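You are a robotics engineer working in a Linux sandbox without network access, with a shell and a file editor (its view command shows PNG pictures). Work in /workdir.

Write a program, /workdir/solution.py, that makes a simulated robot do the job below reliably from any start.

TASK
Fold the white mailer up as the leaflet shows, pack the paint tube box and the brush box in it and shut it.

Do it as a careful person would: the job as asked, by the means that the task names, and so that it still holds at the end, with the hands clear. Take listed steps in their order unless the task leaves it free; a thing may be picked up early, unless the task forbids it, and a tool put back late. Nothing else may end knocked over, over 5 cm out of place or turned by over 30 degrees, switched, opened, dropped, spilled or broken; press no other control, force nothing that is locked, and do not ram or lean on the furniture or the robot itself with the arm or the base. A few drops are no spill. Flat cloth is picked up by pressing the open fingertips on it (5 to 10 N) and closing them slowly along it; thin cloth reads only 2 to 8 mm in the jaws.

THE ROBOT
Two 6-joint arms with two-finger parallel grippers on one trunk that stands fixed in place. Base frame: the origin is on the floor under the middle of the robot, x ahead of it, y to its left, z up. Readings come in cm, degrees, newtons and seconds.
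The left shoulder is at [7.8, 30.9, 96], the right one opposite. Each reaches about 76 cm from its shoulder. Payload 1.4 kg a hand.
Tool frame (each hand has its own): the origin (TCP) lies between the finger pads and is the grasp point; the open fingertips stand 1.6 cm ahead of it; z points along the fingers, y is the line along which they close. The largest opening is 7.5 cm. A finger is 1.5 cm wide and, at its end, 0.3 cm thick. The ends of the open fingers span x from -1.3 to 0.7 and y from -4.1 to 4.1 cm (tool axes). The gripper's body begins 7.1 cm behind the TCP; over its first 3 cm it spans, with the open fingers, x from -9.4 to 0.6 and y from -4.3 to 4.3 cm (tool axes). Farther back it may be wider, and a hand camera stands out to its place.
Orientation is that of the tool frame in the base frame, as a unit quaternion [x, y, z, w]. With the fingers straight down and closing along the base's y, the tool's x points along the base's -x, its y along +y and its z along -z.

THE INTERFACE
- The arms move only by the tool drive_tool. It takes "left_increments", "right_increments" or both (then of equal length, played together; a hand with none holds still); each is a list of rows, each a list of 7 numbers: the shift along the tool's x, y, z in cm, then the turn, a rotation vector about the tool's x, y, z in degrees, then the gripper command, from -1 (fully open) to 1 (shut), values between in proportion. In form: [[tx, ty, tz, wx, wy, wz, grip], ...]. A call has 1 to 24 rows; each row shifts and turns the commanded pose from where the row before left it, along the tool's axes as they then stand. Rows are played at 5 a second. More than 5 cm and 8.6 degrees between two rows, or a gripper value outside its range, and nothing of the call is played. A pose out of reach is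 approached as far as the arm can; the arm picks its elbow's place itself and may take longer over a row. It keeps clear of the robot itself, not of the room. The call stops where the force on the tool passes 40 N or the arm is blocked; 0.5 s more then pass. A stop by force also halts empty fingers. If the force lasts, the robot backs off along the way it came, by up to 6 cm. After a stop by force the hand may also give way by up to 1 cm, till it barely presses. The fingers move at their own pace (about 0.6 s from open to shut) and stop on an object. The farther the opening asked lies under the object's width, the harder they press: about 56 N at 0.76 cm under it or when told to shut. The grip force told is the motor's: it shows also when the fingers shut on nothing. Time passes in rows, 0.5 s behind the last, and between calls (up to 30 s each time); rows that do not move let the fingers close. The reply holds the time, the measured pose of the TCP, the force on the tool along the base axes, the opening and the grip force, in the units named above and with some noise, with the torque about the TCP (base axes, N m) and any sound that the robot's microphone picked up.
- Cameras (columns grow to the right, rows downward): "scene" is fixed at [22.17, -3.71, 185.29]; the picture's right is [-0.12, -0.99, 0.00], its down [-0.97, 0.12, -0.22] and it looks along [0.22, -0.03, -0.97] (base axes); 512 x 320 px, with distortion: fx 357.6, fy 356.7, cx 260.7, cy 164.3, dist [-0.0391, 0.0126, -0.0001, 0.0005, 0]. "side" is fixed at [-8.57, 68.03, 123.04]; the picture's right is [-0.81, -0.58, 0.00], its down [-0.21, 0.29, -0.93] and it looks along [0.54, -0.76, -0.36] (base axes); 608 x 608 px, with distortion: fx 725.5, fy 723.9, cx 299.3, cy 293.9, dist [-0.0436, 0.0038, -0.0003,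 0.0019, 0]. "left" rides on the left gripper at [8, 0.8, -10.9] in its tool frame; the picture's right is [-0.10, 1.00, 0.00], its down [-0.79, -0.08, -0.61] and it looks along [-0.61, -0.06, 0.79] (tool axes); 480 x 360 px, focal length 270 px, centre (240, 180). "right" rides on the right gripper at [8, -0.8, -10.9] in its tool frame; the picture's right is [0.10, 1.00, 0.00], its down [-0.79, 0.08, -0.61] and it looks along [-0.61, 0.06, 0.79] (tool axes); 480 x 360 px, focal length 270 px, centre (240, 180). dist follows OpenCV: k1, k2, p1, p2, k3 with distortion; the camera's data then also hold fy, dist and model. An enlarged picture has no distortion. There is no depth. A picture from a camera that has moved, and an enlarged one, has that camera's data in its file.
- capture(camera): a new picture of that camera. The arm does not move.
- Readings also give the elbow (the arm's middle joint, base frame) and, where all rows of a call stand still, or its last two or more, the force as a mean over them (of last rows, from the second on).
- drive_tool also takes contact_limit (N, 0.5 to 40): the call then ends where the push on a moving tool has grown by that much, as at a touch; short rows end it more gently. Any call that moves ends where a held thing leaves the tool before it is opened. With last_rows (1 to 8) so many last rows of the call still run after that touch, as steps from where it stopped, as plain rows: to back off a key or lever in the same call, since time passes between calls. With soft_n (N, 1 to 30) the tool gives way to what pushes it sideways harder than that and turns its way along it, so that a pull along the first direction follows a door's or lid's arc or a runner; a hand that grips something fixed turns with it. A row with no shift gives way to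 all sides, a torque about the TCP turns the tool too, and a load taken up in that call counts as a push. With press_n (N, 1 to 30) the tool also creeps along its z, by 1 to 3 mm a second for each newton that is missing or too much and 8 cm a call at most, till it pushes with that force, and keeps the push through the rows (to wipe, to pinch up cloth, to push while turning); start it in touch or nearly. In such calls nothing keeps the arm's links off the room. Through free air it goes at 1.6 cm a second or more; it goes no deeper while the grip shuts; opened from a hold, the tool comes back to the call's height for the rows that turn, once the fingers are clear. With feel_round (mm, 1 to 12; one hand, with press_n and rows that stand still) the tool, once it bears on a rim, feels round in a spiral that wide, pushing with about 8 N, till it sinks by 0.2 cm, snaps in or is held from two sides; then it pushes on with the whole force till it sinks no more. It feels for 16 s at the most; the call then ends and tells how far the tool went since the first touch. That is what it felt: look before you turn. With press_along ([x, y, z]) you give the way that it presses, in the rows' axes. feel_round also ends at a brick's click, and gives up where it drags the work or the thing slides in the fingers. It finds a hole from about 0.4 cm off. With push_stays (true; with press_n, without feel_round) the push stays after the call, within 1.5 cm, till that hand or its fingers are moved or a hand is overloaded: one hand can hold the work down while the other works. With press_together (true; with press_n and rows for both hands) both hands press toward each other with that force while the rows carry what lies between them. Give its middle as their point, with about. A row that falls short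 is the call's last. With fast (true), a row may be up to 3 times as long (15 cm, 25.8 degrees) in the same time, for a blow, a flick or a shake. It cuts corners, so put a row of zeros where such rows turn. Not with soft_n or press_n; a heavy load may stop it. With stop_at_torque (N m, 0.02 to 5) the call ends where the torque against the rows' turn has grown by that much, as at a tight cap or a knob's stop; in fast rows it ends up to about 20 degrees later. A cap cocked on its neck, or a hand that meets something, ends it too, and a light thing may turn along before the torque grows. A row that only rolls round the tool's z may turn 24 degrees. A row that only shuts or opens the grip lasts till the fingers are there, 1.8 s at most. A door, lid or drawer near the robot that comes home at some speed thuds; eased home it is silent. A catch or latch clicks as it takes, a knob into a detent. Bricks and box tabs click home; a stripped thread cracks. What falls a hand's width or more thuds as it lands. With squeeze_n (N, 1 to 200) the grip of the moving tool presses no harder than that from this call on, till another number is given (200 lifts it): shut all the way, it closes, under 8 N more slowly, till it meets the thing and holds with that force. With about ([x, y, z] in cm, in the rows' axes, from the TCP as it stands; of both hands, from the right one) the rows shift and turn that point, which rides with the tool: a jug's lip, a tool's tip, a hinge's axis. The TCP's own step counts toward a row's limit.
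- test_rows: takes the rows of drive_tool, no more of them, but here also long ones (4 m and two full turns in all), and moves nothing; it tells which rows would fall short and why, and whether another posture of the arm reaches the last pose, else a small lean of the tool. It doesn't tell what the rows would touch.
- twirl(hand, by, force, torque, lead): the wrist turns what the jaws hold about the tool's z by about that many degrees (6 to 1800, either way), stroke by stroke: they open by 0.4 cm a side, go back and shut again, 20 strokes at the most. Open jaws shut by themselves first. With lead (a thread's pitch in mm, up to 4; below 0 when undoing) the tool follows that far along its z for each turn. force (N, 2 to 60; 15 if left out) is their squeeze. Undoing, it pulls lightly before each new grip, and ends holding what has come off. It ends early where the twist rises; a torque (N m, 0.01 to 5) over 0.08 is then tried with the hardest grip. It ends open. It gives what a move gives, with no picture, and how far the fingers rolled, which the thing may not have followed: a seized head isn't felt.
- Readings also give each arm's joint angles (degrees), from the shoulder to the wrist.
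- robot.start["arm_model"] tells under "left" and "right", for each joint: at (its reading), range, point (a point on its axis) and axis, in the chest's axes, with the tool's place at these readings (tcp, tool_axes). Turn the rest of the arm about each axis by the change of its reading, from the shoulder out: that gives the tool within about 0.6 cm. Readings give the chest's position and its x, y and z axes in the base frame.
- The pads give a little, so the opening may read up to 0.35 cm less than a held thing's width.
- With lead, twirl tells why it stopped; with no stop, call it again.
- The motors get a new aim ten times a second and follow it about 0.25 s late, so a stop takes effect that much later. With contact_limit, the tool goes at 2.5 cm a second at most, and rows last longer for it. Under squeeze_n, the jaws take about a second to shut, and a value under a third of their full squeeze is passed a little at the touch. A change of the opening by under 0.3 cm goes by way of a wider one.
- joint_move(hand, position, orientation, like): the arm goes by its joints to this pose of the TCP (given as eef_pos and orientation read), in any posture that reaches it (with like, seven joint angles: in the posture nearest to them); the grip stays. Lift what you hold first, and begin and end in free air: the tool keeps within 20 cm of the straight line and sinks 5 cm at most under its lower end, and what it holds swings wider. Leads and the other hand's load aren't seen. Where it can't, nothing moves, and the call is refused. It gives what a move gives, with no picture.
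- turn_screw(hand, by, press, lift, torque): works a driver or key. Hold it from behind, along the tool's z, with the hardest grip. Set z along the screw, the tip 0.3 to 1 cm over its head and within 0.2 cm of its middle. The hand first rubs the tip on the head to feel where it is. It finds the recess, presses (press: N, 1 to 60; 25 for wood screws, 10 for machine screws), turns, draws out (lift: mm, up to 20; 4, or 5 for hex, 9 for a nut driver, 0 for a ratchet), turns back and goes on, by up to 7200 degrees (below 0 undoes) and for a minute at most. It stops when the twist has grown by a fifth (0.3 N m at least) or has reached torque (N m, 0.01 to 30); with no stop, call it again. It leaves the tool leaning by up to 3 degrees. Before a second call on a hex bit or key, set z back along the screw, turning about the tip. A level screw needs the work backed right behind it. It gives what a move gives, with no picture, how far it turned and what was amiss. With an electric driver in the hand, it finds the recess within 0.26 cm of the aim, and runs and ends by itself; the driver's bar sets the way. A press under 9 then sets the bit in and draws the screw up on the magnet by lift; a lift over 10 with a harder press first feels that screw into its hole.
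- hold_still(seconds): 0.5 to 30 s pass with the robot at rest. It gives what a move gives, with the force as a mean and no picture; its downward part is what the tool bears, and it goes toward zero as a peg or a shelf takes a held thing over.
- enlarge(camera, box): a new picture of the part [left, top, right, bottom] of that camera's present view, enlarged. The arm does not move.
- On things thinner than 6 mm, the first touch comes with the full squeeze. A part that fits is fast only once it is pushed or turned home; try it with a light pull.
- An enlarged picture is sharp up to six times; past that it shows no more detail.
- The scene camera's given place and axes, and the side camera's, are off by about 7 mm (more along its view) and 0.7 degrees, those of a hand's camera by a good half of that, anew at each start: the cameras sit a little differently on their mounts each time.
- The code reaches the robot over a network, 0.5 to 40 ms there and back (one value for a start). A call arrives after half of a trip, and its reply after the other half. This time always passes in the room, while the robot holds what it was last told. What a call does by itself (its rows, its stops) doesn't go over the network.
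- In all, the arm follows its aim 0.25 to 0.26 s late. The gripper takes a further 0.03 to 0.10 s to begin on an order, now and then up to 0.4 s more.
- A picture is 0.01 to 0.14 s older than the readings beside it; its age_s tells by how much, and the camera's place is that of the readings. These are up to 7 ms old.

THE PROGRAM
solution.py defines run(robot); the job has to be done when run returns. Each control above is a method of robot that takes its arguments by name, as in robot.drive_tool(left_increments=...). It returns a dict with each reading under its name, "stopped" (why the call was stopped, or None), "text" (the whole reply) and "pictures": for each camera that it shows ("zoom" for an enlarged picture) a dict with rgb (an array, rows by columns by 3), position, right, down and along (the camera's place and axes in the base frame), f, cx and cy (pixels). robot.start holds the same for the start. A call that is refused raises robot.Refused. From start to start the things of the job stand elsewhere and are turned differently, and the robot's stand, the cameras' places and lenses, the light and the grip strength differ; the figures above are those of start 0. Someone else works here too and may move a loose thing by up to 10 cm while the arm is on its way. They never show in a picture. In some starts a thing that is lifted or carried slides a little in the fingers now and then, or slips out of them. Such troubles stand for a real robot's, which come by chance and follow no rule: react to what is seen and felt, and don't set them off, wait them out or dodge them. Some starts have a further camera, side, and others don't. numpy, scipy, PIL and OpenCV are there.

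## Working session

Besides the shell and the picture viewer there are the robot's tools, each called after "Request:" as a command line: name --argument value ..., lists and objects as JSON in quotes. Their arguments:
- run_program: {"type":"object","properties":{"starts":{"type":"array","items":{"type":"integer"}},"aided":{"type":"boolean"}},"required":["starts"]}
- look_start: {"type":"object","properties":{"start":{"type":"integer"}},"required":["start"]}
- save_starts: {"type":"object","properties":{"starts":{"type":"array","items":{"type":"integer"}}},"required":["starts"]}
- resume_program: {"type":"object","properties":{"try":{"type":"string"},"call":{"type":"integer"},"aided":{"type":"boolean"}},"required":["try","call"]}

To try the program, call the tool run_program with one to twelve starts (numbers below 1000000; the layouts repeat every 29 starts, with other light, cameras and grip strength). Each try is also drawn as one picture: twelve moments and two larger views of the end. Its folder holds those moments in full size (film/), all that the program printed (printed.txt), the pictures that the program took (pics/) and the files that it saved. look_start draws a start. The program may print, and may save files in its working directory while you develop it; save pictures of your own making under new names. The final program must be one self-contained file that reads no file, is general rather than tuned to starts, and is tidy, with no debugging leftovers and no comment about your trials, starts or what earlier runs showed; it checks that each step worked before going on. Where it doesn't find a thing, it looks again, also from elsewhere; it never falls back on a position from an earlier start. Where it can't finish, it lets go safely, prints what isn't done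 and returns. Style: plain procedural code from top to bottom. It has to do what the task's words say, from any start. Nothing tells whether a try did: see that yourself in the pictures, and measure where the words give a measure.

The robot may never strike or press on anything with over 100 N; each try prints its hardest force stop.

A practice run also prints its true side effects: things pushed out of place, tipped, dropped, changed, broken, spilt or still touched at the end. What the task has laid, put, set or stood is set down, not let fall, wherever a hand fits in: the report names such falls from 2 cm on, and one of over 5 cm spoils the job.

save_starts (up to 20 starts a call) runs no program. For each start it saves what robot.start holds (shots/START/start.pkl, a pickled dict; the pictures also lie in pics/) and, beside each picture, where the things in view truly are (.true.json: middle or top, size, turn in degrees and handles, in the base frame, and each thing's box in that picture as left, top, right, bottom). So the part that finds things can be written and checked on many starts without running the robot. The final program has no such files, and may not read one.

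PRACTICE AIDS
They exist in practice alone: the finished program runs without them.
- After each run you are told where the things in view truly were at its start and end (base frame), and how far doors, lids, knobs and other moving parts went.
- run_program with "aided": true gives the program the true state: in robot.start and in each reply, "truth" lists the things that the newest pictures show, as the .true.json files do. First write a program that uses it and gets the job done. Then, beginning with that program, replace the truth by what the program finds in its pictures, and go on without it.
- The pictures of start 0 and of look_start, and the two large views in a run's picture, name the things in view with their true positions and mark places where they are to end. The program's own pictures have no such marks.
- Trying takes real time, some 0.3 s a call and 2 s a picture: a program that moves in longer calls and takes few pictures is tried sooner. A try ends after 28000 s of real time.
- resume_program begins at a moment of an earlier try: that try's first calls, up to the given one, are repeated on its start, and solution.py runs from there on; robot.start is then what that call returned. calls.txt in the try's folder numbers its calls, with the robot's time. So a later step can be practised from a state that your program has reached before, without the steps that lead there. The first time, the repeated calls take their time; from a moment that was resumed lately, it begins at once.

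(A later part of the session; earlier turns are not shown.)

Request:
run_program --starts '[60,3,0,1,6,7,8,12,14,15,16,18]' --aided true

```text
start 60: the program ran to its end; ended at 190 s after 121 calls; force stops 0; side effects: none; picture: runs/064_start60/film.png
truly, at the start (base frame, cm): white mailer middle [48.6, 7.9, 74.1], turned -111.0 degrees; paint tube box middle [59.6, -8.8, 76.0], turned -159.0 degrees; white mailer inside top [48.9, 7.8, 74.3], turned -111.0 degrees; brush box middle [48.8, 35.7, 75.5], turned -42.0 degrees; white mailer right inner wall middle [42.8, -7.3, 74.1], turned to -0.0 degrees (shut 90.0, open 0.0); white mailer left front ear middle [45.8, 19.5, 74.1], turned to -0.0 degrees (shut 90.0, open 0.0); white mailer right wall top middle [43.8, -4.8, 74.1], turned to -0.0 degrees (shut 90.0, open 0.0)
truly, at the end (base frame, cm): white mailer middle [48.4, 7.0, 74.2], turned -108.0 degrees; paint tube box middle [54.6, -35.3, 76.0], turned -179.0 degrees; white mailer inside top [48.8, 6.8, 74.3], turned -108.0 degrees; brush box middle [55.3, 41.4, 75.5], turned 1.0 degrees; white mailer right inner wall middle [43.4, -8.5, 74.2], turned to 0.8 degrees (shut 90.0, open 0.0); white mailer left back ear middle [57.8, 14.3, 74.2], turned to 0.1 degrees (shut 90.0, open 0.0); white mailer left wall top middle [52.6, 19.9, 74.2], turned to 0.0 degrees (shut 90.0, open 0.0); white mailer left outer wall middle [51.7, 17.2, 74.2], turned to 0.1 degrees (shut 90.0, open 0.0); white mailer left inner wall middle [53.4, 22.5, 74.2], turned to 0.0 degrees (shut 90.0, open 0.0); white mailer right wall top middle [44.2, -6.0, 74.2], turned to -0.5 degrees (shut 90.0, open 0.0); white mailer right outer wall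 middle [45.1, -3.3, 74.2], turned to -0.1 degrees (shut 90.0, open 0.0); white mailer left lid wing middle [64.0, 11.3, 74.2], turned to 0.1 degrees (shut 90.0, open 0.0); white mailer right front ear middle [39.0, -0.4, 74.2], turned to -0.0 degrees (shut 90.0, open 0.0); white mailer left front ear middle [45.0, 18.4, 74.2], turned to 0.0 degrees (shut 90.0, open 0.0); white mailer back wall middle [54.9, 4.9, 74.2], turned to -0.0 degrees (shut 90.0, open 0.0); white mailer right back ear middle [51.8, -4.5, 74.2], turned to -0.0 degrees (shut 90.0, open 0.0)
truly, parts that move: white mailer right inner wall turns from 90 (shut) to 0 (open) degrees: -0 at the start, -0 to 1.3 on the way, 0.8 at the end; white mailer left front ear turns from 90 (shut) to 0 (open) degrees: -0 at the start, -0 to -0 on the way, 0 at the end; white mailer right wall top turns from 90 (shut) to 0 (open) degrees: -0 at the start, -0.5 to 1.2 on the way, -0.5 at the end; white mailer front wall turns from 90 (shut) to 0 (open) degrees: 0 at the start, 0 to 0.5 on the way, 0.5 at the end; white mailer right front ear turns from 90 (shut) to 0 (open) degrees: -0 at the start, -0 to -0 on the way, -0 at the end; white mailer left outer wall turns from 90 (shut) to 0 (open) degrees: -0 at the start, -0 to 0.1 on the way, 0.1 at the end; white mailer left wall top turns from 90 (shut) to 0 (open) degrees: -0 at the start, -0 to -0 on the way, 0 at the end; white mailer left inner wall turns from 90 (shut) to 0 (open) degrees: 0 at the start, 0 to 0 on the way, 0 at the end
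Stopped: the flat mailer cannot be taken up. Not done: take up the mailer, raise the lid, fold the back wall, raise the front wall, fold the front wall, fold the first two ears, roll the first side wall, change hands, fold the other two ears, roll the other side wall, pack the two boxes, fold the wings, fold the tuck flap, shut the lid
119 let_go:9 TEXT ['left hand out of reach, approached as far as the arm can: row 4 (row 4

start 3: the program ran to its end; ended at 184 s after 120 calls; force stops 0; side effects: none; picture: runs/064_start3/film.png
truly, at the start (base frame, cm): white mailer middle [46.5, 9.5, 74.1], turned -102.0 degrees; paint tube box middle [61.1, -14.5, 76.0], turned -175.0 degrees; white mailer inside top [46.9, 9.4, 74.3], turned -102.0 degrees; brush box middle [62.3, 25.2, 75.5], turned -14.0 degrees; white mailer left inner wall middle [49.9, 25.4, 74.1], turned to -0.0 degrees (shut 90.0, open 0.0); white mailer left front ear middle [42.0, 20.5, 74.1], turned to -0.0 degrees (shut 90.0, open 0.0); white mailer left wall top middle [49.3, 22.8, 74.1], turned to -0.0 degrees (shut 90.0, open 0.0); white mailer right inner wall middle [43.1, -6.5, 74.1], turned to 0.0 degrees (shut 90.0, open 0.0)
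truly, at the end (base frame, cm): white mailer middle [46.5, 9.2, 74.2], turned -102.0 degrees; paint tube box middle [53.7, -35.7, 76.0], turned 179.0 degrees; white mailer inside top [46.9, 9.1, 74.3], turned -102.0 degrees; brush box middle [53.7, 42.4, 75.5], turned 0.0 degrees; white mailer right inner wall middle [43.3, -6.8, 74.2], turned to 0.3 degrees (shut 90.0, open 0.0); white mailer left wall top middle [49.3, 22.5, 74.2], turned to -0.0 degrees (shut 90.0, open 0.0); white mailer left outer wall middle [48.7, 19.7, 74.2], turned to 0.1 degrees (shut 90.0, open 0.0); white mailer left inner wall middle [49.8, 25.1, 74.2], turned to -0.0 degrees (shut 90.0, open 0.0); white mailer right wall top middle [43.8, -4.2, 74.2], turned to -0.4 degrees (shut 90.0, open 0.0); white mailer left back ear middle [55.1, 17.5, 74.2], turned to 0.1 degrees (shut 90.0, open 0.0); white mailer left front ear middle [42.0, 20.1, 74.2], turned to 0.1 degrees (shut 90.0, open 0.0); white mailer right outer wall middle [44.4, -1.4, 74.2], turned to 0.0 degrees (shut 90.0, open 0.0); white mailer right front ear middle [38.0, 0.8, 74.2], turned to -0.0 degrees (shut 90.0, open 0.0); white mailer left lid wing middle [61.6, 15.2, 74.2], turned to 0.1 degrees (shut 90.0, open 0.0); white mailer back wall middle [53.3, 7.8, 74.2], turned to 0.0 degrees (shut 90.0, open 0.0); white mailer right back ear middle [51.1, -1.8, 74.2], turned to 0.0 degrees (shut 90.0, open 0.0)
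truly, parts that move: white mailer left inner wall turns from 90 (shut) to 0 (open) degrees: -0 at the start, -0 to -0 on the way, -0 at the end; white mailer left front ear turns from 90 (shut) to 0 (open) degrees: -0 at the start, -0 to 0.1 on the way, 0.1 at the end; white mailer left wall top turns from 90 (shut) to 0 (open) degrees: -0 at the start, -0 to -0 on the way, -0 at the end; white mailer right inner wall turns from 90 (shut) to 0 (open) degrees: 0 at the start, -0.1 to 1.3 on the way, 0.3 at the end; white mailer front wall turns from 90 (shut) to 0 (open) degrees: 0 at the start, 0 to 0.1 on the way, 0.1 at the end; white mailer left outer wall turns from 90 (shut) to 0 (open) degrees: -0 at the start, -0 to 0.1 on the way, 0.1 at the end; white mailer right front ear turns from 90 (shut) to 0 (open) degrees: -0 at the start, -0 to -0 on the way, -0 at the end; white mailer right wall top turns from 90 (shut) to 0 (open) degrees: -0 at the start, -0.4 to 1.3 on the way, -0.4 at the end
Stopped: the flat mailer cannot be taken up. Not done: take up the mailer, raise the lid, fold the back wall, raise the front wall, fold the front wall, fold the first two ears, roll the first side wall, change hands, fold the other two ears, roll the other side wall, pack the two boxes, fold the wings, fold the tuck flap, shut the lid

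start 0: the program ran to its end; ended at 188 s after 120 calls; force stops 0; side effects: none; picture: runs/064_start0/film.png
truly, at the start (base frame, cm): white mailer middle [41.1, -4.9, 74.1], turned -91.0 degrees; paint tube box middle [55.9, -25.3, 76.0], turned -133.0 degrees; white mailer inside top [41.5, -4.9, 74.3], turned -91.0 degrees; brush box middle [56.6, 11.4, 75.5], turned -61.0 degrees; white mailer right inner wall middle [40.9, -21.2, 74.1], turned to 0.0 degrees (shut 90.0, open 0.0); white mailer left inner wall middle [41.3, 11.4, 74.1], turned to -0.0 degrees (shut 90.0, open 0.0); white mailer left wall top middle [41.2, 8.7, 74.1], turned to -0.0 degrees (shut 90.0, open 0.0); white mailer right wall top middle [40.9, -18.5, 74.1], turned to -0.0 degrees (shut 90.0, open 0.0)
truly, at the end (base frame, cm): white mailer middle [41.2, -6.0, 74.2], turned -89.0 degrees; paint tube box middle [54.2, -36.3, 76.0], turned 179.0 degrees; white mailer inside top [41.6, -5.9, 74.3], turned -89.0 degrees; brush box middle [55.0, 34.5, 75.5], turned 0.0 degrees; white mailer right inner wall middle [41.5, -22.2, 74.1], turned to 0.2 degrees (shut 90.0, open 0.0); white mailer left wall top middle [41.0, 7.6, 74.2], turned to -0.0 degrees (shut 90.0, open 0.0); white mailer left outer wall middle [41.0, 4.8, 74.2], turned to 0.1 degrees (shut 90.0, open 0.0); white mailer left inner wall middle [40.9, 10.3, 74.2], turned to -0.0 degrees (shut 90.0, open 0.0); white mailer right wall top middle [41.5, -19.5, 74.2], turned to -0.2 degrees (shut 90.0, open 0.0); white mailer left back ear middle [47.7, 4.0, 74.2], turned to 0.1 degrees (shut 90.0, open 0.0); white mailer left front ear middle [34.4, 3.8, 74.2], turned to 0.1 degrees (shut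 90.0, open 0.0); white mailer right outer wall middle [41.4, -16.8, 74.2], turned to 0.0 degrees (shut 90.0, open 0.0); white mailer right front ear middle [34.7, -15.9, 74.2], turned to -0.0 degrees (shut 90.0, open 0.0); white mailer left lid wing middle [54.6, 3.2, 74.2], turned to 0.0 degrees (shut 90.0, open 0.0); white mailer right back ear middle [48.1, -15.7, 74.2], turned to 0.0 degrees (shut 90.0, open 0.0); white mailer back wall middle [48.1, -5.8, 74.2], turned to 0.0 degrees (shut 90.0, open 0.0)
truly, parts that move: white mailer right inner wall turns from 90 (shut) to 0 (open) degrees: 0 at the start, 0 to 1.1 on the way, 0.2 at the end; white mailer left inner wall turns from 90 (shut) to 0 (open) degrees: -0 at the start, -0 to -0 on the way, -0 at the end; white mailer left wall top turns from 90 (shut) to 0 (open) degrees: -0 at the start, -0 to -0 on the way, -0 at the end; white mailer right wall top turns from 90 (shut) to 0 (open) degrees: -0 at the start, -0.2 to 1.3 on the way, -0.2 at the end; white mailer right front ear turns from 90 (shut) to 0 (open) degrees: -0 at the start, -0 to -0 on the way, -0 at the end; white mailer right outer wall turns from 90 (shut) to 0 (open) degrees: -0 at the start, -0.1 to 0.6 on the way, 0 at the end; white mailer front wall turns from 90 (shut) to 0 (open) degrees: 0 at the start, 0 to 0.1 on the way, 0.1 at the end; white mailer left front ear turns from 90 (shut) to 0 (open) degrees: -0 at the start, -0 to 0.1 on the way, 0.1 at the end
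Stopped: the flat mailer cannot be taken up. Not done: take up the mailer, raise the lid, fold the back wall, raise the front wall, fold the front wall, fold the first two ears, roll the first side wall, change hands, fold the other two ears, roll the other side wall, pack the two boxes, fold the wings, fold the tuck flap, shut the lid

start 1: the program ran to its end; ended at 185 s after 120 calls; force stops 0; side effects: none; picture: runs/064_start1/film.png
truly, at the start (base frame, cm): white mailer middle [46.3, 4.8, 74.1], turned -89.0 degrees; paint tube box middle [60.0, -15.5, 76.0], turned -118.0 degrees; white mailer inside top [46.7, 4.8, 74.3], turned -89.0 degrees; brush box middle [59.7, 21.8, 75.5], turned -52.0 degrees; white mailer left inner wall middle [46.1, 21.1, 74.1], turned to -0.0 degrees (shut 90.0, open 0.0); white mailer right inner wall middle [46.5, -11.5, 74.1], turned to 0.0 degrees (shut 90.0, open 0.0); white mailer left wall top middle [46.2, 18.4, 74.1], turned to -0.0 degrees (shut 90.0, open 0.0)
truly, at the end (base frame, cm): white mailer middle [46.5, 5.6, 74.2], turned -91.0 degrees; paint tube box middle [53.7, -36.1, 76.0], turned -179.0 degrees; white mailer inside top [46.9, 5.6, 74.3], turned -91.0 degrees; brush box middle [53.4, 39.2, 75.5], turned 1.0 degrees; white mailer left inner wall middle [46.7, 21.9, 74.2], turned to 0.3 degrees (shut 90.0, open 0.0); white mailer right wall top middle [46.3, -8.0, 74.2], turned to -0.0 degrees (shut 90.0, open 0.0); white mailer right outer wall middle [46.4, -5.2, 74.2], turned to 0.0 degrees (shut 90.0, open 0.0); white mailer right inner wall middle [46.3, -10.7, 74.2], turned to -0.0 degrees (shut 90.0, open 0.0); white mailer left wall top middle [46.6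, 19.2, 74.2], turned to -0.2 degrees (shut 90.0, open 0.0); white mailer right back ear middle [53.1, -4.3, 74.2], turned to 0.1 degrees (shut 90.0, open 0.0); white mailer right front ear middle [39.7, -4.1, 74.2], turned to 0.3 degrees (shut 90.0, open 0.0); white mailer left outer wall middle [46.6, 16.4, 74.2], turned to -0.0 degrees (shut 90.0, open 0.0); white mailer left front ear middle [39.9, 15.5, 74.2], turned to -0.0 degrees (shut 90.0, open 0.0); white mailer right lid wing middle [59.9, -3.4, 74.2], turned to 0.0 degrees (shut 90.0, open 0.0); white mailer back wall middle [53.3, 5.6, 74.2], turned to 0.0 degrees (shut 90.0, open 0.0); white mailer left back ear middle [53.3, 15.4, 74.2], turned to 0.0 degrees (shut 90.0, open 0.0)
truly, parts that move: white mailer left inner wall turns from 90 (shut) to 0 (open) degrees: -0 at the start, -0 to 1.3 on the way, 0.3 at the end; white mailer right inner wall turns from 90 (shut) to 0 (open) degrees: 0 at the start, 0 to 0 on the way, -0 at the end; white mailer left wall top turns from 90 (shut) to 0 (open) degrees: -0 at the start, -0.3 to 1.3 on the way, -0.2 at the end; white mailer left front ear turns from 90 (shut) to 0 (open) degrees: -0 at the start, -0 to -0 on the way, -0 at the end; white mailer left outer wall turns from 90 (shut) to 0 (open) degrees: -0 at the start, -0.1 to 0.5 on the way, -0 at the end; white mailer right front ear turns from 90 (shut) to 0 (open) degrees: -0 at the start, -0 to 0.3 on the way, 0.3 at the end; white mailer front wall turns from 90 (shut) to 0 (open) degrees: 0 at the start, 0 to 0.1 on the way, 0.1 at the end; white mailer right wall top turns from 90 (shut) to 0 (open) degrees: -0 at the start, -0 to -0 on the way, -0 at the end
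Stopped: the flat mailer cannot be taken up. Not done: take up the mailer, raise the lid, fold the back wall, raise the front wall, fold the front wall, fold the first two ears, roll the first side wall, change hands, fold the other two ears, roll the other side wall, pack the two boxes, fold the wings, fold the tuck flap, shut the lid

start 6: the program ran to its end; ended at 190 s after 121 calls; force stops 0; side effects: none; picture: runs/064_start6/film.png
truly, at the start (base frame, cm): white mailer middle [45.8, -4.6, 74.1], turned -67.0 degrees; paint tube box middle [63.4, -13.4, 76.0], turned -169.0 degrees; white mailer inside top [46.1, -4.4, 74.3], turned -67.0 degrees; brush box middle [42.8, 20.2, 75.5], turned -27.0 degrees; white mailer right front ear middle [43.5, -16.3, 74.1], turned to -0.0 degrees (shut 90.0, open 0.0); white mailer front wall middle [39.5, -7.3, 74.1], turned to 0.0 degrees (shut 90.0, open 0.0); white mailer right outer wall middle [50.0, -14.5, 74.1], turned to -0.0 degrees (shut 90.0, open 0.0); white mailer right wall top middle [51.1, -17.0, 74.1], turned to -0.0 degrees (shut 90.0, open 0.0); white mailer right inner wall middle [52.2, -19.5, 74.1], turned to 0.0 degrees (shut 90.0, open 0.0); white mailer left front ear middle [35.7, 1.8, 74.1], turned to -0.0 degrees (shut 90.0, open 0.0); white mailer right back ear middle [55.8, -11.0, 74.1], turned to 0.0 degrees (shut 90.0, open 0.0); white mailer back wall middle [52.1, -1.8, 74.1], turned to -0.0 degrees (shut 90.0, open 0.0); white mailer left outer wall middle [41.5, 5.4, 74.1], turned to -0.0 degrees (shut 90.0, open 0.0); white mailer left wall top middle [40.4, 7.9, 74.1], turned to -0.0 degrees (shut 90.0, open 0.0); white mailer left back ear middle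 [48.0, 7.1, 74.1], turned to 0.0 degrees (shut 90.0, open 0.0); white mailer right lid wing middle [61.8, -7.4, 74.1], turned to 0.0 degrees (shut 90.0, open 0.0)
truly, at the end (base frame, cm): white mailer middle [45.8, -4.4, 74.2], turned -67.0 degrees; paint tube box middle [53.9, -35.8, 76.0], turned -179.0 degrees; white mailer inside top [46.2, -4.2, 74.3], turned -67.0 degrees; brush box middle [54.1, 35.1, 75.5], turned 0.0 degrees; white mailer right outer wall middle [50.0, -14.3, 74.2], turned to 0.1 degrees (shut 90.0, open 0.0); white mailer right wall top middle [51.0, -16.9, 74.2], turned to 0.0 degrees (shut 90.0, open 0.0); white mailer right back ear middle [55.8, -10.9, 74.2], turned to 0.1 degrees (shut 90.0, open 0.0); white mailer right inner wall middle [52.1, -19.4, 74.2], turned to 0.0 degrees (shut 90.0, open 0.0); white mailer left inner wall middle [39.6, 10.7, 74.2], turned to 0.3 degrees (shut 90.0, open 0.0); white mailer right front ear middle [43.4, -16.0, 74.2], turned to 0.0 degrees (shut 90.0, open 0.0); white mailer left wall top middle [40.6, 8.2, 74.2], turned to -0.3 degrees (shut 90.0, open 0.0); white mailer left outer wall middle [41.7, 5.6, 74.2], turned to 0.0 degrees (shut 90.0, open 0.0); white mailer right lid wing middle [61.8, -7.4, 74.2], turned to 0.0 degrees (shut 90.0, open 0.0); white mailer back wall middle [52.2, -1.7, 74.2], turned to 0.0 degrees (shut 90.0, open 0.0); white mailer left front ear middle [35.9, 2.2, 74.2], turned to -0.0 degrees (shut 90.0, open 0.0); white mailer front wall middle [39.5, -7.0, 74.2], turned to 0.1 degrees (shut 90.0, open 0.0)
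truly, parts that move: white mailer right front ear turns from 90 (shut) to 0 (open) degrees: -0 at the start, -0 to -0 on the way, 0 at the end; white mailer front wall turns from 90 (shut) to 0 (open) degrees: 0 at the start, 0 to 0.1 on the way, 0.1 at the end; white mailer right outer wall turns from 90 (shut) to 0 (open) degrees: -0 at the start, -0 to 0.1 on the way, 0.1 at the end; white mailer right wall top turns from 90 (shut) to 0 (open) degrees: -0 at the start, -0 to -0 on the way, 0 at the end; white mailer right inner wall turns from 90 (shut) to 0 (open) degrees: 0 at the start, 0 to 0 on the way, 0 at the end; white mailer left front ear turns from 90 (shut) to 0 (open) degrees: -0 at the start, -0 to -0 on the way, -0 at the end; white mailer right back ear turns from 90 (shut) to 0 (open) degrees: 0 at the start, 0 to 0.1 on the way, 0.1 at the end; white mailer back wall turns from 90 (shut) to 0 (open) degrees: -0 at the start, -0 to 0.1 on the way, 0 at the end
Stopped: the flat mailer cannot be taken up. Not done: take up the mailer, raise the lid, fold the back wall, raise the front wall, fold the front wall, fold the first two ears, roll the first side wall, change hands, fold the other two ears, roll the other side wall, pack the two boxes, fold the wings, fold the tuck flap, shut the lid
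120 let_go:9 TEXT ['right hand out of reach, approached as far as the arm can: row 4 (row

start 7: the program ran to its end; ended at 190 s after 123 calls; force stops 0; side effects: none; picture: runs/064_start7/film.png
truly, at the start (base frame, cm): white mailer middle [28.4, 5.0, 74.1], turned -108.0 degrees; paint tube box middle [43.0, -14.7, 76.0], turned -134.0 degrees; white mailer inside top [28.8, 4.9, 74.3], turned -108.0 degrees; brush box middle [42.1, 26.5, 75.5], turned -48.0 degrees; white mailer left inner wall middle [33.5, 20.5, 74.1], turned to -0.0 degrees (shut 90.0, open 0.0); white mailer left wall top middle [32.7, 17.9, 74.1], turned to -0.0 degrees (shut 90.0, open 0.0); white mailer left outer wall middle [31.8, 15.2, 74.1], turned to -0.0 degrees (shut 90.0, open 0.0); white mailer left front ear middle [25.1, 16.4, 74.1], turned to -0.0 degrees (shut 90.0, open 0.0); white mailer left back ear middle [37.8, 12.2, 74.1], turned to 0.0 degrees (shut 90.0, open 0.0); white mailer left lid wing middle [44.1, 9.2, 74.1], turned to 0.0 degrees (shut 90.0, open 0.0); white mailer front wall middle [21.9, 7.1, 74.1], turned to 0.0 degrees (shut 90.0, open 0.0); white mailer back wall middle [34.9, 2.8, 74.1], turned to -0.0 degrees (shut 90.0, open 0.0); white mailer lid middle [41.3, 0.7, 74.1], turned to -0.0 degrees (shut 90.0, open 0.0); white mailer tuck flap middle [47.3, -1.3, 74.1], turned to -0.0 degrees (shut 90.0, open 0.0); white mailer right front ear middle [19.0, -2.3, 74.1], turned to -0.0 degrees (shut 90.0, open 0.0); white mailer right back ear middle [31.7, -6.5, 74.1], turned to 0.0 degrees (shut 90.0, open 0.0)
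truly, at the end (base frame, cm): white mailer middle [28.8, 6.0, 74.2], turned -109.0 degrees; paint tube box middle [50.7, -35.7, 76.0], turned -179.0 degrees; white mailer inside top [29.2, 5.8, 74.3], turned -109.0 degrees; brush box middle [50.5, 38.6, 75.5], turned 1.0 degrees; white mailer left inner wall middle [34.0, 21.4, 74.2], turned to 0.3 degrees (shut 90.0, open 0.0); white mailer right wall top middle [24.4, -6.9, 74.2], turned to -0.0 degrees (shut 90.0, open 0.0); white mailer right outer wall middle [25.3, -4.3, 74.2], turned to 0.1 degrees (shut 90.0, open 0.0); white mailer right inner wall middle [23.6, -9.5, 74.2], turned to -0.0 degrees (shut 90.0, open 0.0); white mailer left wall top middle [33.1, 18.8, 74.2], turned to -0.2 degrees (shut 90.0, open 0.0); white mailer right back ear middle [32.0, -5.5, 74.2], turned to 0.1 degrees (shut 90.0, open 0.0); white mailer right front ear middle [19.3, -1.2, 74.2], turned to 0.0 degrees (shut 90.0, open 0.0); white mailer left outer wall middle [32.2, 16.2, 74.2], turned to -0.1 degrees (shut 90.0, open 0.0); white mailer left front ear middle [25.6, 17.4, 74.2], turned to -0.0 degrees (shut 90.0, open 0.0); white mailer right lid wing middle [38.8, -6.8, 74.2], turned to 0.0 degrees (shut 90.0, open 0.0); white mailer back wall middle [35.3, 3.8, 74.2], turned to 0.0 degrees (shut 90.0, open 0.0); white mailer left back ear middle [38.3, 13.1, 74.2], turned to 0.0 degrees (shut 90.0, open 0.0)
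truly, parts that move: white mailer left inner wall turns from 90 (shut) to 0 (open) degrees: -0 at the start, -0 to 1.2 on the way, 0.3 at the end; white mailer left wall top turns from 90 (shut) to 0 (open) degrees: -0 at the start, -0.3 to 1.3 on the way, -0.2 at the end; white mailer left outer wall turns from 90 (shut) to 0 (open) degrees: -0 at the start, -0.1 to 0.6 on the way, -0.1 at the end; white mailer left front ear turns from 90 (shut) to 0 (open) degrees: -0 at the start, -0 to -0 on the way, -0 at the end; white mailer left back ear turns from 90 (shut) to 0 (open) degrees: 0 at the start, 0 to 0 on the way, 0 at the end; white mailer left lid wing turns from 90 (shut) to 0 (open) degrees: 0 at the start, 0 to 0 on the way, 0 at the end; white mailer front wall turns from 90 (shut) to 0 (open) degrees: 0 at the start, 0 to 0 on the way, 0 at the end; white mailer back wall turns from 90 (shut) to 0 (open) degrees: -0 at the start, -0 to 0.1 on the way, 0 at the end
Stopped: the flat mailer cannot be taken up. Not done: take up the mailer, raise the lid, fold the back wall, raise the front wall, fold the front wall, fold the first two ears, roll the first side wall, change hands, fold the other two ears, roll the other side wall, pack the two boxes, fold the wings, fold the tuck flap, shut the lid

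start 8: the program ran to its end; ended at 182 s after 120 calls; force stops 0; side effects: none; picture: runs/064_start8/film.png
truly, at the start (base frame, cm): white mailer middle [31.9, -2.1, 74.1], turned -110.0 degrees; paint tube box middle [48.9, -19.6, 76.0], turned -148.0 degrees; white mailer inside top [32.2, -2.2, 74.3], turned -110.0 degrees; brush box middle [49.1, 18.2, 75.5], turned -14.0 degrees; white mailer left inner wall middle [37.3, 13.3, 74.1], turned to -0.0 degrees (shut 90.0, open 0.0); white mailer left wall top middle [36.4, 10.7, 74.1], turned to -0.0 degrees (shut 90.0, open 0.0); white mailer left outer wall middle [35.5, 8.1, 74.1], turned to -0.0 degrees (shut 90.0, open 0.0); white mailer left front ear middle [28.9, 9.4, 74.1], turned to -0.0 degrees (shut 90.0, open 0.0); white mailer left back ear middle [41.5, 5.0, 74.1], turned to 0.0 degrees (shut 90.0, open 0.0); white mailer left lid wing middle [47.6, 1.8, 74.1], turned to 0.0 degrees (shut 90.0, open 0.0); white mailer front wall middle [25.4, 0.2, 74.1], turned to 0.0 degrees (shut 90.0, open 0.0); white mailer back wall middle [38.3, -4.4, 74.1], turned to -0.0 degrees (shut 90.0, open 0.0); white mailer lid middle [44.6, -6.6, 74.1], turned to -0.0 degrees (shut 90.0, open 0.0); white mailer tuck flap middle [50.6, -8.7, 74.1], turned to -0.0 degrees (shut 90.0, open 0.0); white mailer right front ear middle [22.3, -9.1, 74.1], turned to -0.0 degrees (shut 90.0, open 0.0); white mailer right outer wall middle [28.3, -12.3, 74.1], turned to -0.0 degrees (shut 90.0, open 0.0)
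truly, at the end (base frame, cm): white mailer middle [32.4, -1.4, 74.2], turned -110.0 degrees; paint tube box middle [51.3, -35.2, 76.0], turned -180.0 degrees; white mailer inside top [32.8, -1.5, 74.3], turned -110.0 degrees; brush box middle [50.9, 35.3, 75.5], turned 0.0 degrees; white mailer left inner wall middle [37.9, 13.9, 74.2], turned to 0.2 degrees (shut 90.0, open 0.0); white mailer right wall top middle [27.8, -14.2, 74.2], turned to -0.0 degrees (shut 90.0, open 0.0); white mailer right outer wall middle [28.8, -11.6, 74.2], turned to 0.1 degrees (shut 90.0, open 0.0); white mailer right inner wall middle [26.9, -16.7, 74.2], turned to -0.0 degrees (shut 90.0, open 0.0); white mailer left wall top middle [37.0, 11.4, 74.2], turned to -0.2 degrees (shut 90.0, open 0.0); white mailer right back ear middle [35.4, -12.9, 74.2], turned to 0.1 degrees (shut 90.0, open 0.0); white mailer right front ear middle [22.8, -8.4, 74.2], turned to 0.0 degrees (shut 90.0, open 0.0); white mailer left outer wall middle [36.0, 8.8, 74.2], turned to -0.0 degrees (shut 90.0, open 0.0); white mailer left front ear middle [29.4, 10.1, 74.2], turned to 0.0 degrees (shut 90.0, open 0.0); white mailer right lid wing middle [42.1, -14.4, 74.2], turned to 0.0 degrees (shut 90.0, open 0.0); white mailer left back ear middle [42.0, 5.6, 74.2], turned to 0.0 degrees (shut 90.0, open 0.0); white mailer back wall middle [38.9, -3.7, 74.2], turned to 0.0 degrees (shut 90.0, open 0.0)
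truly, parts that move: white mailer left inner wall turns from 90 (shut) to 0 (open) degrees: -0 at the start, -0 to 1.2 on the way, 0.2 at the end; white mailer left wall top turns from 90 (shut) to 0 (open) degrees: -0 at the start, -0.3 to 1.3 on the way, -0.2 at the end; white mailer left outer wall turns from 90 (shut) to 0 (open) degrees: -0 at the start, -0 to 1 on the way, -0 at the end; white mailer left front ear turns from 90 (shut) to 0 (open) degrees: -0 at the start, -0 to -0 on the way, 0 at the end; white mailer left back ear turns from 90 (shut) to 0 (open) degrees: 0 at the start, 0 to 0 on the way, 0 at the end; white mailer left lid wing turns from 90 (shut) to 0 (open) degrees: 0 at the start, 0 to 0 on the way, 0 at the end; white mailer front wall turns from 90 (shut) to 0 (open) degrees: 0 at the start, 0 to 0 on the way, -0 at the end; white mailer back wall turns from 90 (shut) to 0 (open) degrees: -0 at the start, -0 to 0.1 on the way, 0 at the end
Stopped: the flat mailer cannot be taken up. Not done: take up the mailer, raise the lid, fold the back wall, raise the front wall, fold the front wall, fold the first two ears, roll the first side wall, change hands, fold the other two ears, roll the other side wall, pack the two boxes, fold the wings, fold the tuck flap, shut the lid

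start 12: the program ran to its end; ended at 206 s after 133 calls; force stops 0; side effects: none; picture: runs/064_start12/film.png
truly, at the start (base frame, cm): white mailer middle [36.7, 13.3, 74.1], turned -117.0 degrees; paint tube box middle [50.5, -6.3, 76.0], turned -148.0 degrees; white mailer inside top [37.0, 13.1, 74.3], turned -117.0 degrees; brush box middle [52.7, 33.7, 75.5], turned -52.0 degrees; white mailer left front ear middle [35.2, 25.1, 74.1], turned to -0.0 degrees (shut 90.0, open 0.0); white mailer left inner wall middle [44.1, 27.8, 74.1], turned to -0.0 degrees (shut 90.0, open 0.0); white mailer right inner wall middle [29.2, -1.2, 74.1], turned to 0.0 degrees (shut 90.0, open 0.0)
truly, at the end (base frame, cm): white mailer middle [37.0, 13.9, 74.2], turned -117.0 degrees; paint tube box middle [49.9, -35.7, 76.0], turned 180.0 degrees; white mailer inside top [37.4, 13.7, 74.3], turned -117.0 degrees; brush box middle [49.7, 47.1, 75.5], turned 0.0 degrees; white mailer left inner wall middle [44.4, 28.4, 74.2], turned to 0.2 degrees (shut 90.0, open 0.0); white mailer right wall top middle [30.9, 1.8, 74.2], turned to -0.0 degrees (shut 90.0, open 0.0); white mailer right outer wall middle [32.1, 4.2, 74.2], turned to 0.1 degrees (shut 90.0, open 0.0); white mailer right inner wall middle [29.6, -0.6, 74.2], turned to -0.0 degrees (shut 90.0, open 0.0); white mailer left wall top middle [43.2, 26.0, 74.2], turned to -0.1 degrees (shut 90.0, open 0.0); white mailer right back ear middle [38.5, 2.0, 74.2], turned to 0.1 degrees (shut 90.0, open 0.0); white mailer right front ear middle [26.6, 8.1, 74.2], turned to 0.1 degrees (shut 90.0, open 0.0); white mailer left outer wall middle [42.0, 23.5, 74.2], turned to -0.2 degrees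 (shut 90.0, open 0.0); white mailer left front ear middle [35.6, 25.7, 74.2], turned to 0.1 degrees (shut 90.0, open 0.0); white mailer right lid wing middle [45.1, -0.2, 74.2], turned to 0.1 degrees (shut 90.0, open 0.0); white mailer left back ear middle [47.5, 19.6, 74.2], turned to 0.0 degrees (shut 90.0, open 0.0); white mailer back wall middle [43.2, 10.7, 74.2], turned to 0.0 degrees (shut 90.0, open 0.0)
truly, parts that move: white mailer left front ear turns from 90 (shut) to 0 (open) degrees: -0 at the start, -0 to 0.1 on the way, 0.1 at the end; white mailer left inner wall turns from 90 (shut) to 0 (open) degrees: -0 at the start, -0 to 1.3 on the way, 0.2 at the end; white mailer right inner wall turns from 90 (shut) to 0 (open) degrees: 0 at the start, 0 to 0 on the way, -0 at the end; white mailer front wall turns from 90 (shut) to 0 (open) degrees: 0 at the start, 0 to 0.1 on the way, 0 at the end; white mailer left outer wall turns from 90 (shut) to 0 (open) degrees: -0 at the start, -0.3 to 0.4 on the way, -0.2 at the end; white mailer right front ear turns from 90 (shut) to 0 (open) degrees: -0 at the start, -0 to 0.1 on the way, 0.1 at the end; white mailer left wall top turns from 90 (shut) to 0 (open) degrees: -0 at the start, -0.4 to 1.1 on the way, -0.1 at the end; white mailer right outer wall turns from 90 (shut) to 0 (open) degrees: -0 at the start, -0 to 0.1 on the way, 0.1 at the end
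Stopped: the flat mailer cannot be taken up. Not done: take up the mailer, raise the lid, fold the back wall, raise the front wall, fold the front wall, fold the first two ears, roll the first side wall, change hands, fold the other two ears, roll the other side wall, pack the two boxes, fold the wings, fold the tuck flap, shut the lid

start 14: the program ran to its end; ended at 184 s after 120 calls; force stops 0; side effects: none; picture: runs/064_start14/film.png
truly, at the start (base frame, cm): white mailer middle [29.6, 8.1, 74.1], turned -100.0 degrees; paint tube box middle [43.0, -16.4, 76.0], turned 178.0 degrees; white mailer inside top [30.0, 8.0, 74.3], turned -100.0 degrees; brush box middle [43.7, 27.4, 75.5], turned -17.0 degrees; white mailer left inner wall middle [32.4, 24.2, 74.1], turned to -0.0 degrees (shut 90.0, open 0.0); white mailer left wall top middle [32.0, 21.5, 74.1], turned to -0.0 degrees (shut 90.0, open 0.0); white mailer left back ear middle [37.9, 16.7, 74.1], turned to 0.0 degrees (shut 90.0, open 0.0); white mailer left outer wall middle [31.5, 18.7, 74.1], turned to -0.0 degrees (shut 90.0, open 0.0); white mailer left lid wing middle [44.5, 14.6, 74.1], turned to 0.0 degrees (shut 90.0, open 0.0); white mailer left front ear middle [24.7, 18.9, 74.1], turned to -0.0 degrees (shut 90.0, open 0.0); white mailer back wall middle [36.4, 6.9, 74.1], turned to -0.0 degrees (shut 90.0, open 0.0); white mailer lid middle [43.0, 5.8, 74.1], turned to -0.0 degrees (shut 90.0, open 0.0); white mailer front wall middle [22.9, 9.3, 74.1], turned to 0.0 degrees (shut 90.0, open 0.0); white mailer tuck flap middle [49.2, 4.7, 74.1], turned to -0.0 degrees (shut 90.0, open 0.0); mailer leaflet middle [66.0, 9.4, 87.3], turned -99.0 degrees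; white mailer right back ear middle [34.5, -2.7, 74.1], turned to 0.0 degrees (shut 90.0, open 0.0)
truly, at the end (base frame, cm): white mailer middle [29.9, 9.0, 74.2], turned -100.0 degrees; paint tube box middle [49.8, -35.5, 76.0], turned 180.0 degrees; white mailer inside top [30.3, 8.9, 74.3], turned -100.0 degrees; brush box middle [49.3, 41.3, 75.5], turned 0.0 degrees; white mailer left inner wall middle [32.7, 25.0, 74.2], turned to 0.3 degrees (shut 90.0, open 0.0); white mailer right wall top middle [27.6, -4.4, 74.2], turned to -0.0 degrees (shut 90.0, open 0.0); white mailer right outer wall middle [28.1, -1.7, 74.2], turned to 0.1 degrees (shut 90.0, open 0.0); white mailer right inner wall middle [27.1, -7.1, 74.2], turned to -0.0 degrees (shut 90.0, open 0.0); white mailer left wall top middle [32.2, 22.4, 74.2], turned to -0.1 degrees (shut 90.0, open 0.0); white mailer right back ear middle [34.8, -1.9, 74.2], turned to 0.1 degrees (shut 90.0, open 0.0); white mailer right front ear middle [21.6, 0.4, 74.2], turned to 0.2 degrees (shut 90.0, open 0.0); white mailer left outer wall middle [31.8, 19.6, 74.2], turned to -0.3 degrees (shut 90.0, open 0.0); white mailer left front ear middle [25.0, 19.8, 74.2], turned to 0.0 degrees (shut 90.0, open 0.0); white mailer right lid wing middle [41.7, -2.2, 74.2], turned to 0.1 degrees (shut 90.0, open 0.0); white mailer back wall middle [36.7, 7.8, 74.2], turned to 0.0 degrees (shut 90.0, open 0.0); white mailer left back ear middle [38.2, 17.5, 74.2], turned to -0.0 degrees (shut 90.0, open 0.0)
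truly, parts that move: white mailer left inner wall turns from 90 (shut) to 0 (open) degrees: -0 at the start, -0 to 1.2 on the way, 0.3 at the end; white mailer left wall top turns from 90 (shut) to 0 (open) degrees: -0 at the start, -0.5 to 1.1 on the way, -0.1 at the end; white mailer left back ear turns from 90 (shut) to 0 (open) degrees: 0 at the start, 0 to 0 on the way, -0 at the end; white mailer left outer wall turns from 90 (shut) to 0 (open) degrees: -0 at the start, -0.3 to 0.3 on the way, -0.3 at the end; white mailer left lid wing turns from 90 (shut) to 0 (open) degrees: 0 at the start, 0 to 0 on the way, 0 at the end; white mailer left front ear turns from 90 (shut) to 0 (open) degrees: -0 at the start, -0 to -0 on the way, 0 at the end; white mailer back wall turns from 90 (shut) to 0 (open) degrees: -0 at the start, -0 to 0.1 on the way, 0 at the end; white mailer lid turns from 90 (shut) to 0 (open) degrees: -0 at the start, -0 to -0 on the way, -0 at the end
Stopped: the flat mailer cannot be taken up. Not done: take up the mailer, raise the lid, fold the back wall, raise the front wall, fold the front wall, fold the first two ears, roll the first side wall, change hands, fold the other two ears, roll the other side wall, pack the two boxes, fold the wings, fold the tuck flap, shut the lid

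start 15: the program ran to its end; ended at 189 s after 120 calls; force stops 0; side effects: none; picture: runs/064_start15/film.png
truly, at the start (base frame, cm): white mailer middle [49.0, 3.8, 74.1], turned -89.0 degrees; paint tube box middle [65.3, -13.3, 76.0], turned -121.0 degrees; white mailer inside top [49.4, 3.8, 74.3], turned -89.0 degrees; brush box middle [56.9, 25.9, 75.5], turned -45.0 degrees; white mailer right front ear middle [42.5, -6.1, 74.1], turned to -0.0 degrees (shut 90.0, open 0.0); white mailer right inner wall middle [49.2, -12.5, 74.1], turned to 0.0 degrees (shut 90.0, open 0.0); white mailer right wall top middle [49.2, -9.8, 74.1], turned to -0.0 degrees (shut 90.0, open 0.0); white mailer right outer wall middle [49.2, -7.0, 74.1], turned to -0.0 degrees (shut 90.0, open 0.0); white mailer front wall middle [42.2, 3.7, 74.1], turned to 0.0 degrees (shut 90.0, open 0.0); white mailer right back ear middle [55.8, -6.0, 74.1], turned to 0.0 degrees (shut 90.0, open 0.0); white mailer left front ear middle [42.2, 13.5, 74.1], turned to -0.0 degrees (shut 90.0, open 0.0); white mailer back wall middle [55.9, 3.9, 74.1], turned to -0.0 degrees (shut 90.0, open 0.0); white mailer left outer wall middle [48.9, 14.6, 74.1], turned to -0.0 degrees (shut 90.0, open 0.0); white mailer right lid wing middle [62.7, -5.0, 74.1], turned to 0.0 degrees (shut 90.0, open 0.0); white mailer left wall top middle [48.9, 17.4, 74.1], turned to -0.0 degrees (shut 90.0, open 0.0); white mailer lid middle [62.6, 3.9, 74.1], turned to -0.0 degrees (shut 90.0, open 0.0)
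truly, at the end (base frame, cm): white mailer middle [49.1, 4.3, 74.2], turned -90.0 degrees; paint tube box middle [54.2, -36.0, 76.0], turned -180.0 degrees; white mailer inside top [49.5, 4.3, 74.3], turned -90.0 degrees; brush box middle [54.0, 38.1, 75.5], turned 0.0 degrees; white mailer left inner wall middle [49.0, 20.6, 74.2], turned to 0.2 degrees (shut 90.0, open 0.0); white mailer right wall top middle [49.1, -9.3, 74.2], turned to -0.1 degrees (shut 90.0, open 0.0); white mailer right outer wall middle [49.1, -6.5, 74.2], turned to 0.2 degrees (shut 90.0, open 0.0); white mailer right inner wall middle [49.1, -12.0, 74.2], turned to 0.1 degrees (shut 90.0, open 0.0); white mailer left wall top middle [49.0, 17.9, 74.2], turned to -0.3 degrees (shut 90.0, open 0.0); white mailer right back ear middle [55.8, -5.5, 74.2], turned to 0.1 degrees (shut 90.0, open 0.0); white mailer right front ear middle [42.4, -5.6, 74.2], turned to 0.2 degrees (shut 90.0, open 0.0); white mailer left outer wall middle [49.0, 15.1, 74.2], turned to 0.0 degrees (shut 90.0, open 0.0); white mailer left front ear middle [42.3, 14.1, 74.2], turned to 0.2 degrees (shut 90.0, open 0.0); white mailer right lid wing middle [62.7, -4.6, 74.2], turned to 0.1 degrees (shut 90.0, open 0.0); white mailer back wall middle [55.9, 4.3, 74.2], turned to 0.0 degrees (shut 90.0, open 0.0); white mailer left back ear middle [55.7, 14.2, 74.2], turned to 0.1 degrees (shut 90.0, open 0.0)
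truly, parts that move: white mailer right front ear turns from 90 (shut) to 0 (open) degrees: -0 at the start, -0 to 0.2 on the way, 0.2 at the end; white mailer right inner wall turns from 90 (shut) to 0 (open) degrees: 0 at the start, 0 to 0.1 on the way, 0.1 at the end; white mailer right wall top turns from 90 (shut) to 0 (open) degrees: -0 at the start, -0.1 to -0 on the way, -0.1 at the end; white mailer right outer wall turns from 90 (shut) to 0 (open) degrees: -0 at the start, -0 to 0.7 on the way, 0.2 at the end; white mailer front wall turns from 90 (shut) to 0 (open) degrees: 0 at the start, 0 to 0.1 on the way, 0.1 at the end; white mailer right back ear turns from 90 (shut) to 0 (open) degrees: 0 at the start, 0 to 0.1 on the way, 0.1 at the end; white mailer left front ear turns from 90 (shut) to 0 (open) degrees: -0 at the start, -0 to 0.2 on the way, 0.2 at the end; white mailer back wall turns from 90 (shut) to 0 (open) degrees: -0 at the start, -0 to 0.1 on the way, 0 at the end
Stopped: the flat mailer cannot be taken up. Not done: take up the mailer, raise the lid, fold the back wall, raise the front wall, fold the front wall, fold the first two ears, roll the first side wall, change hands, fold the other two ears, roll the other side wall, pack the two boxes, fold the wings, fold the tuck flap, shut the lid

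start 16: the program ran to its end; ended at 190 s after 121 calls; force stops 0; side effects: none; picture: runs/064_start16/film.png
truly, at the start (base frame, cm): white mailer middle [46.7, 13.9, 74.1], turned -108.0 degrees; paint tube box middle [63.0, -9.7, 76.0], turned -144.0 degrees; white mailer inside top [47.1, 13.8, 74.3], turned -108.0 degrees; brush box middle [63.8, 34.2, 75.5], turned 6.0 degrees; white mailer front wall middle [40.2, 16.0, 74.1], turned to 0.0 degrees (shut 90.0, open 0.0); white mailer left front ear middle [43.4, 25.3, 74.1], turned to -0.0 degrees (shut 90.0, open 0.0); white mailer right front ear middle [37.3, 6.6, 74.1], turned to -0.0 degrees (shut 90.0, open 0.0); white mailer left outer wall middle [50.1, 24.1, 74.1], turned to -0.0 degrees (shut 90.0, open 0.0); white mailer left wall top middle [50.9, 26.8, 74.1], turned to -0.0 degrees (shut 90.0, open 0.0); white mailer left inner wall middle [51.8, 29.4, 74.1], turned to -0.0 degrees (shut 90.0, open 0.0); white mailer right outer wall middle [43.3, 3.6, 74.1], turned to -0.0 degrees (shut 90.0, open 0.0); white mailer left back ear middle [56.1, 21.2, 74.1], turned to 0.0 degrees (shut 90.0, open 0.0); white mailer back wall middle [53.2, 11.7, 74.1], turned to -0.0 degrees (shut 90.0, open 0.0); white mailer right wall top middle [42.5, 1.0, 74.1], turned to -0.0 degrees (shut 90.0, open 0.0); white mailer right inner wall middle [41.6, -1.6, 74.1], turned to 0.0 degrees (shut 90.0, open 0.0); white mailer right back ear middle [50.0, 2.4, 74.1], turned to 0.0 degrees (shut 90.0, open 0.0)
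truly, at the end (base frame, cm): white mailer middle [46.7, 13.6, 74.2], turned -107.0 degrees; paint tube box middle [53.2, -35.5, 76.0], turned -179.0 degrees; white mailer inside top [47.1, 13.5, 74.3], turned -107.0 degrees; brush box middle [53.0, 47.1, 75.5], turned 1.0 degrees; white mailer left outer wall middle [49.9, 23.9, 74.2], turned to 0.1 degrees (shut 90.0, open 0.0); white mailer left wall top middle [50.8, 26.6, 74.2], turned to -0.0 degrees (shut 90.0, open 0.0); white mailer left back ear middle [56.0, 21.0, 74.2], turned to 0.1 degrees (shut 90.0, open 0.0); white mailer left inner wall middle [51.6, 29.2, 74.2], turned to -0.0 degrees (shut 90.0, open 0.0); white mailer left front ear middle [43.3, 25.0, 74.2], turned to 0.0 degrees (shut 90.0, open 0.0); white mailer right inner wall middle [41.8, -1.9, 74.2], turned to 0.1 degrees (shut 90.0, open 0.0); white mailer back wall middle [53.3, 11.6, 74.2], turned to 0.0 degrees (shut 90.0, open 0.0); white mailer right wall top middle [42.6, 0.7, 74.2], turned to -0.1 degrees (shut 90.0, open 0.0); white mailer front wall middle [40.2, 15.7, 74.2], turned to 0.0 degrees (shut 90.0, open 0.0); white mailer left lid wing middle [62.3, 18.0, 74.2], turned to 0.0 degrees (shut 90.0, open 0.0); white mailer right outer wall middle [43.5, 3.3, 74.2], turned to 0.0 degrees (shut 90.0, open 0.0); white mailer right front ear middle [37.4, 6.2, 74.2], turned to 0.0 degrees (shut 90.0, open 0.0)
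truly, parts that move: white mailer front wall turns from 90 (shut) to 0 (open) degrees: 0 at the start, 0 to 0 on the way, 0 at the end; white mailer left front ear turns from 90 (shut) to 0 (open) degrees: -0 at the start, -0 to -0 on the way, 0 at the end; white mailer right front ear turns from 90 (shut) to 0 (open) degrees: -0 at the start, -0 to -0 on the way, 0 at the end; white mailer left outer wall turns from 90 (shut) to 0 (open) degrees: -0 at the start, -0 to 0.1 on the way, 0.1 at the end; white mailer left wall top turns from 90 (shut) to 0 (open) degrees: -0 at the start, -0 to -0 on the way, -0 at the end; white mailer left inner wall turns from 90 (shut) to 0 (open) degrees: -0 at the start, -0 to -0 on the way, -0 at the end; white mailer right outer wall turns from 90 (shut) to 0 (open) degrees: -0 at the start, -0 to 0.6 on the way, 0 at the end; white mailer left back ear turns from 90 (shut) to 0 (open) degrees: 0 at the start, 0 to 0.1 on the way, 0.1 at the end
Stopped: the flat mailer cannot be taken up. Not done: take up the mailer, raise the lid, fold the back wall, raise the front wall, fold the front wall, fold the first two ears, roll the first side wall, change hands, fold the other two ears, roll the other side wall, pack the two boxes, fold the wings, fold the tuck flap, shut the lid
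119 let_go:9 TEXT ['left hand out of reach, approached as far as the arm can: row 3 (row 3

start 18: the program ran to its end; ended at 188 s after 120 calls; force stops 0; side effects: none; picture: runs/064_start18/film.png
truly, at the start (base frame, cm): white mailer middle [33.4, 14.0, 74.1], turned -117.0 degrees; paint tube box middle [56.4, -4.9, 76.0], turned -140.0 degrees; white mailer inside top [33.8, 13.8, 74.3], turned -117.0 degrees; brush box middle [54.0, 27.9, 75.5], turned -34.0 degrees; white mailer left front ear middle [32.0, 25.8, 74.1], turned to -0.0 degrees (shut 90.0, open 0.0); white mailer left outer wall middle [38.4, 23.6, 74.1], turned to -0.0 degrees (shut 90.0, open 0.0); white mailer front wall middle [27.4, 17.1, 74.1], turned to 0.0 degrees (shut 90.0, open 0.0); white mailer left wall top middle [39.7, 26.1, 74.1], turned to -0.0 degrees (shut 90.0, open 0.0); white mailer left inner wall middle [40.9, 28.5, 74.1], turned to -0.0 degrees (shut 90.0, open 0.0); white mailer left back ear middle [43.9, 19.7, 74.1], turned to 0.0 degrees (shut 90.0, open 0.0); white mailer back wall middle [39.5, 10.8, 74.1], turned to -0.0 degrees (shut 90.0, open 0.0); white mailer right front ear middle [23.0, 8.3, 74.1], turned to -0.0 degrees (shut 90.0, open 0.0); white mailer right outer wall middle [28.5, 4.4, 74.1], turned to -0.0 degrees (shut 90.0, open 0.0); white mailer left lid wing middle [49.6, 15.7, 74.1], turned to 0.0 degrees (shut 90.0, open 0.0); white mailer right wall top middle [27.2, 1.9, 74.1], turned to -0.0 degrees (shut 90.0, open 0.0); white mailer lid middle [45.5, 7.8, 74.1], turned to -0.0 degrees (shut 90.0, open 0.0)
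truly, at the end (base frame, cm): white mailer middle [33.8, 14.5, 74.2], turned -117.0 degrees; paint tube box middle [49.8, -35.8, 76.0], turned -180.0 degrees; white mailer inside top [34.1, 14.3, 74.3], turned -117.0 degrees; brush box middle [49.9, 47.5, 75.5], turned 0.0 degrees; white mailer left inner wall middle [41.2, 29.0, 74.2], turned to 0.3 degrees (shut 90.0, open 0.0); white mailer right wall top middle [27.6, 2.4, 74.2], turned to -0.0 degrees (shut 90.0, open 0.0); white mailer right outer wall middle [28.9, 4.9, 74.2], turned to 0.1 degrees (shut 90.0, open 0.0); white mailer right inner wall middle [26.4, 0.0, 74.2], turned to -0.0 degrees (shut 90.0, open 0.0); white mailer left wall top middle [40.0, 26.6, 74.2], turned to -0.3 degrees (shut 90.0, open 0.0); white mailer right back ear middle [35.2, 2.7, 74.2], turned to 0.1 degrees (shut 90.0, open 0.0); white mailer right front ear middle [23.3, 8.8, 74.2], turned to 0.0 degrees (shut 90.0, open 0.0); white mailer left outer wall middle [38.7, 24.1, 74.2], turned to 0.0 degrees (shut 90.0, open 0.0); white mailer left front ear middle [32.3, 26.3, 74.2], turned to -0.0 degrees (shut 90.0, open 0.0); white mailer right lid wing middle [41.8, 0.4, 74.2], turned to 0.0 degrees (shut 90.0, open 0.0); white mailer back wall middle [39.9, 11.3, 74.2], turned to 0.0 degrees (shut 90.0, open 0.0); white mailer left back ear middle [44.2, 20.2, 74.2], turned to 0.0 degrees (shut 90.0, open 0.0)
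truly, parts that move: white mailer left front ear turns from 90 (shut) to 0 (open) degrees: -0 at the start, -0 to -0 on the way, -0 at the end; white mailer left outer wall turns from 90 (shut) to 0 (open) degrees: -0 at the start, -0.2 to 0.8 on the way, 0 at the end; white mailer front wall turns from 90 (shut) to 0 (open) degrees: 0 at the start, 0 to 0.1 on the way, 0.1 at the end; white mailer left wall top turns from 90 (shut) to 0 (open) degrees: -0 at the start, -0.3 to 1.2 on the way, -0.3 at the end; white mailer left inner wall turns from 90 (shut) to 0 (open) degrees: -0 at the start, -0 to 1.3 on the way, 0.3 at the end; white mailer left back ear turns from 90 (shut) to 0 (open) degrees: 0 at the start, 0 to 0 on the way, 0 at the end; white mailer back wall turns from 90 (shut) to 0 (open) degrees: -0 at the start, -0 to 0.1 on the way, 0 at the end; white mailer right front ear turns from 90 (shut) to 0 (open) degrees: -0 at the start, -0 to -0 on the way, 0 at the end
Stopped: the flat mailer cannot be taken up. Not done: take up the mailer, raise the lid, fold the back wall, raise the front wall, fold the front wall, fold the first two ears, roll the first side wall, change hands, fold the other two ears, roll the other side wall, pack the two boxes, fold the wings, fold the tuck flap, shut the lid
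```

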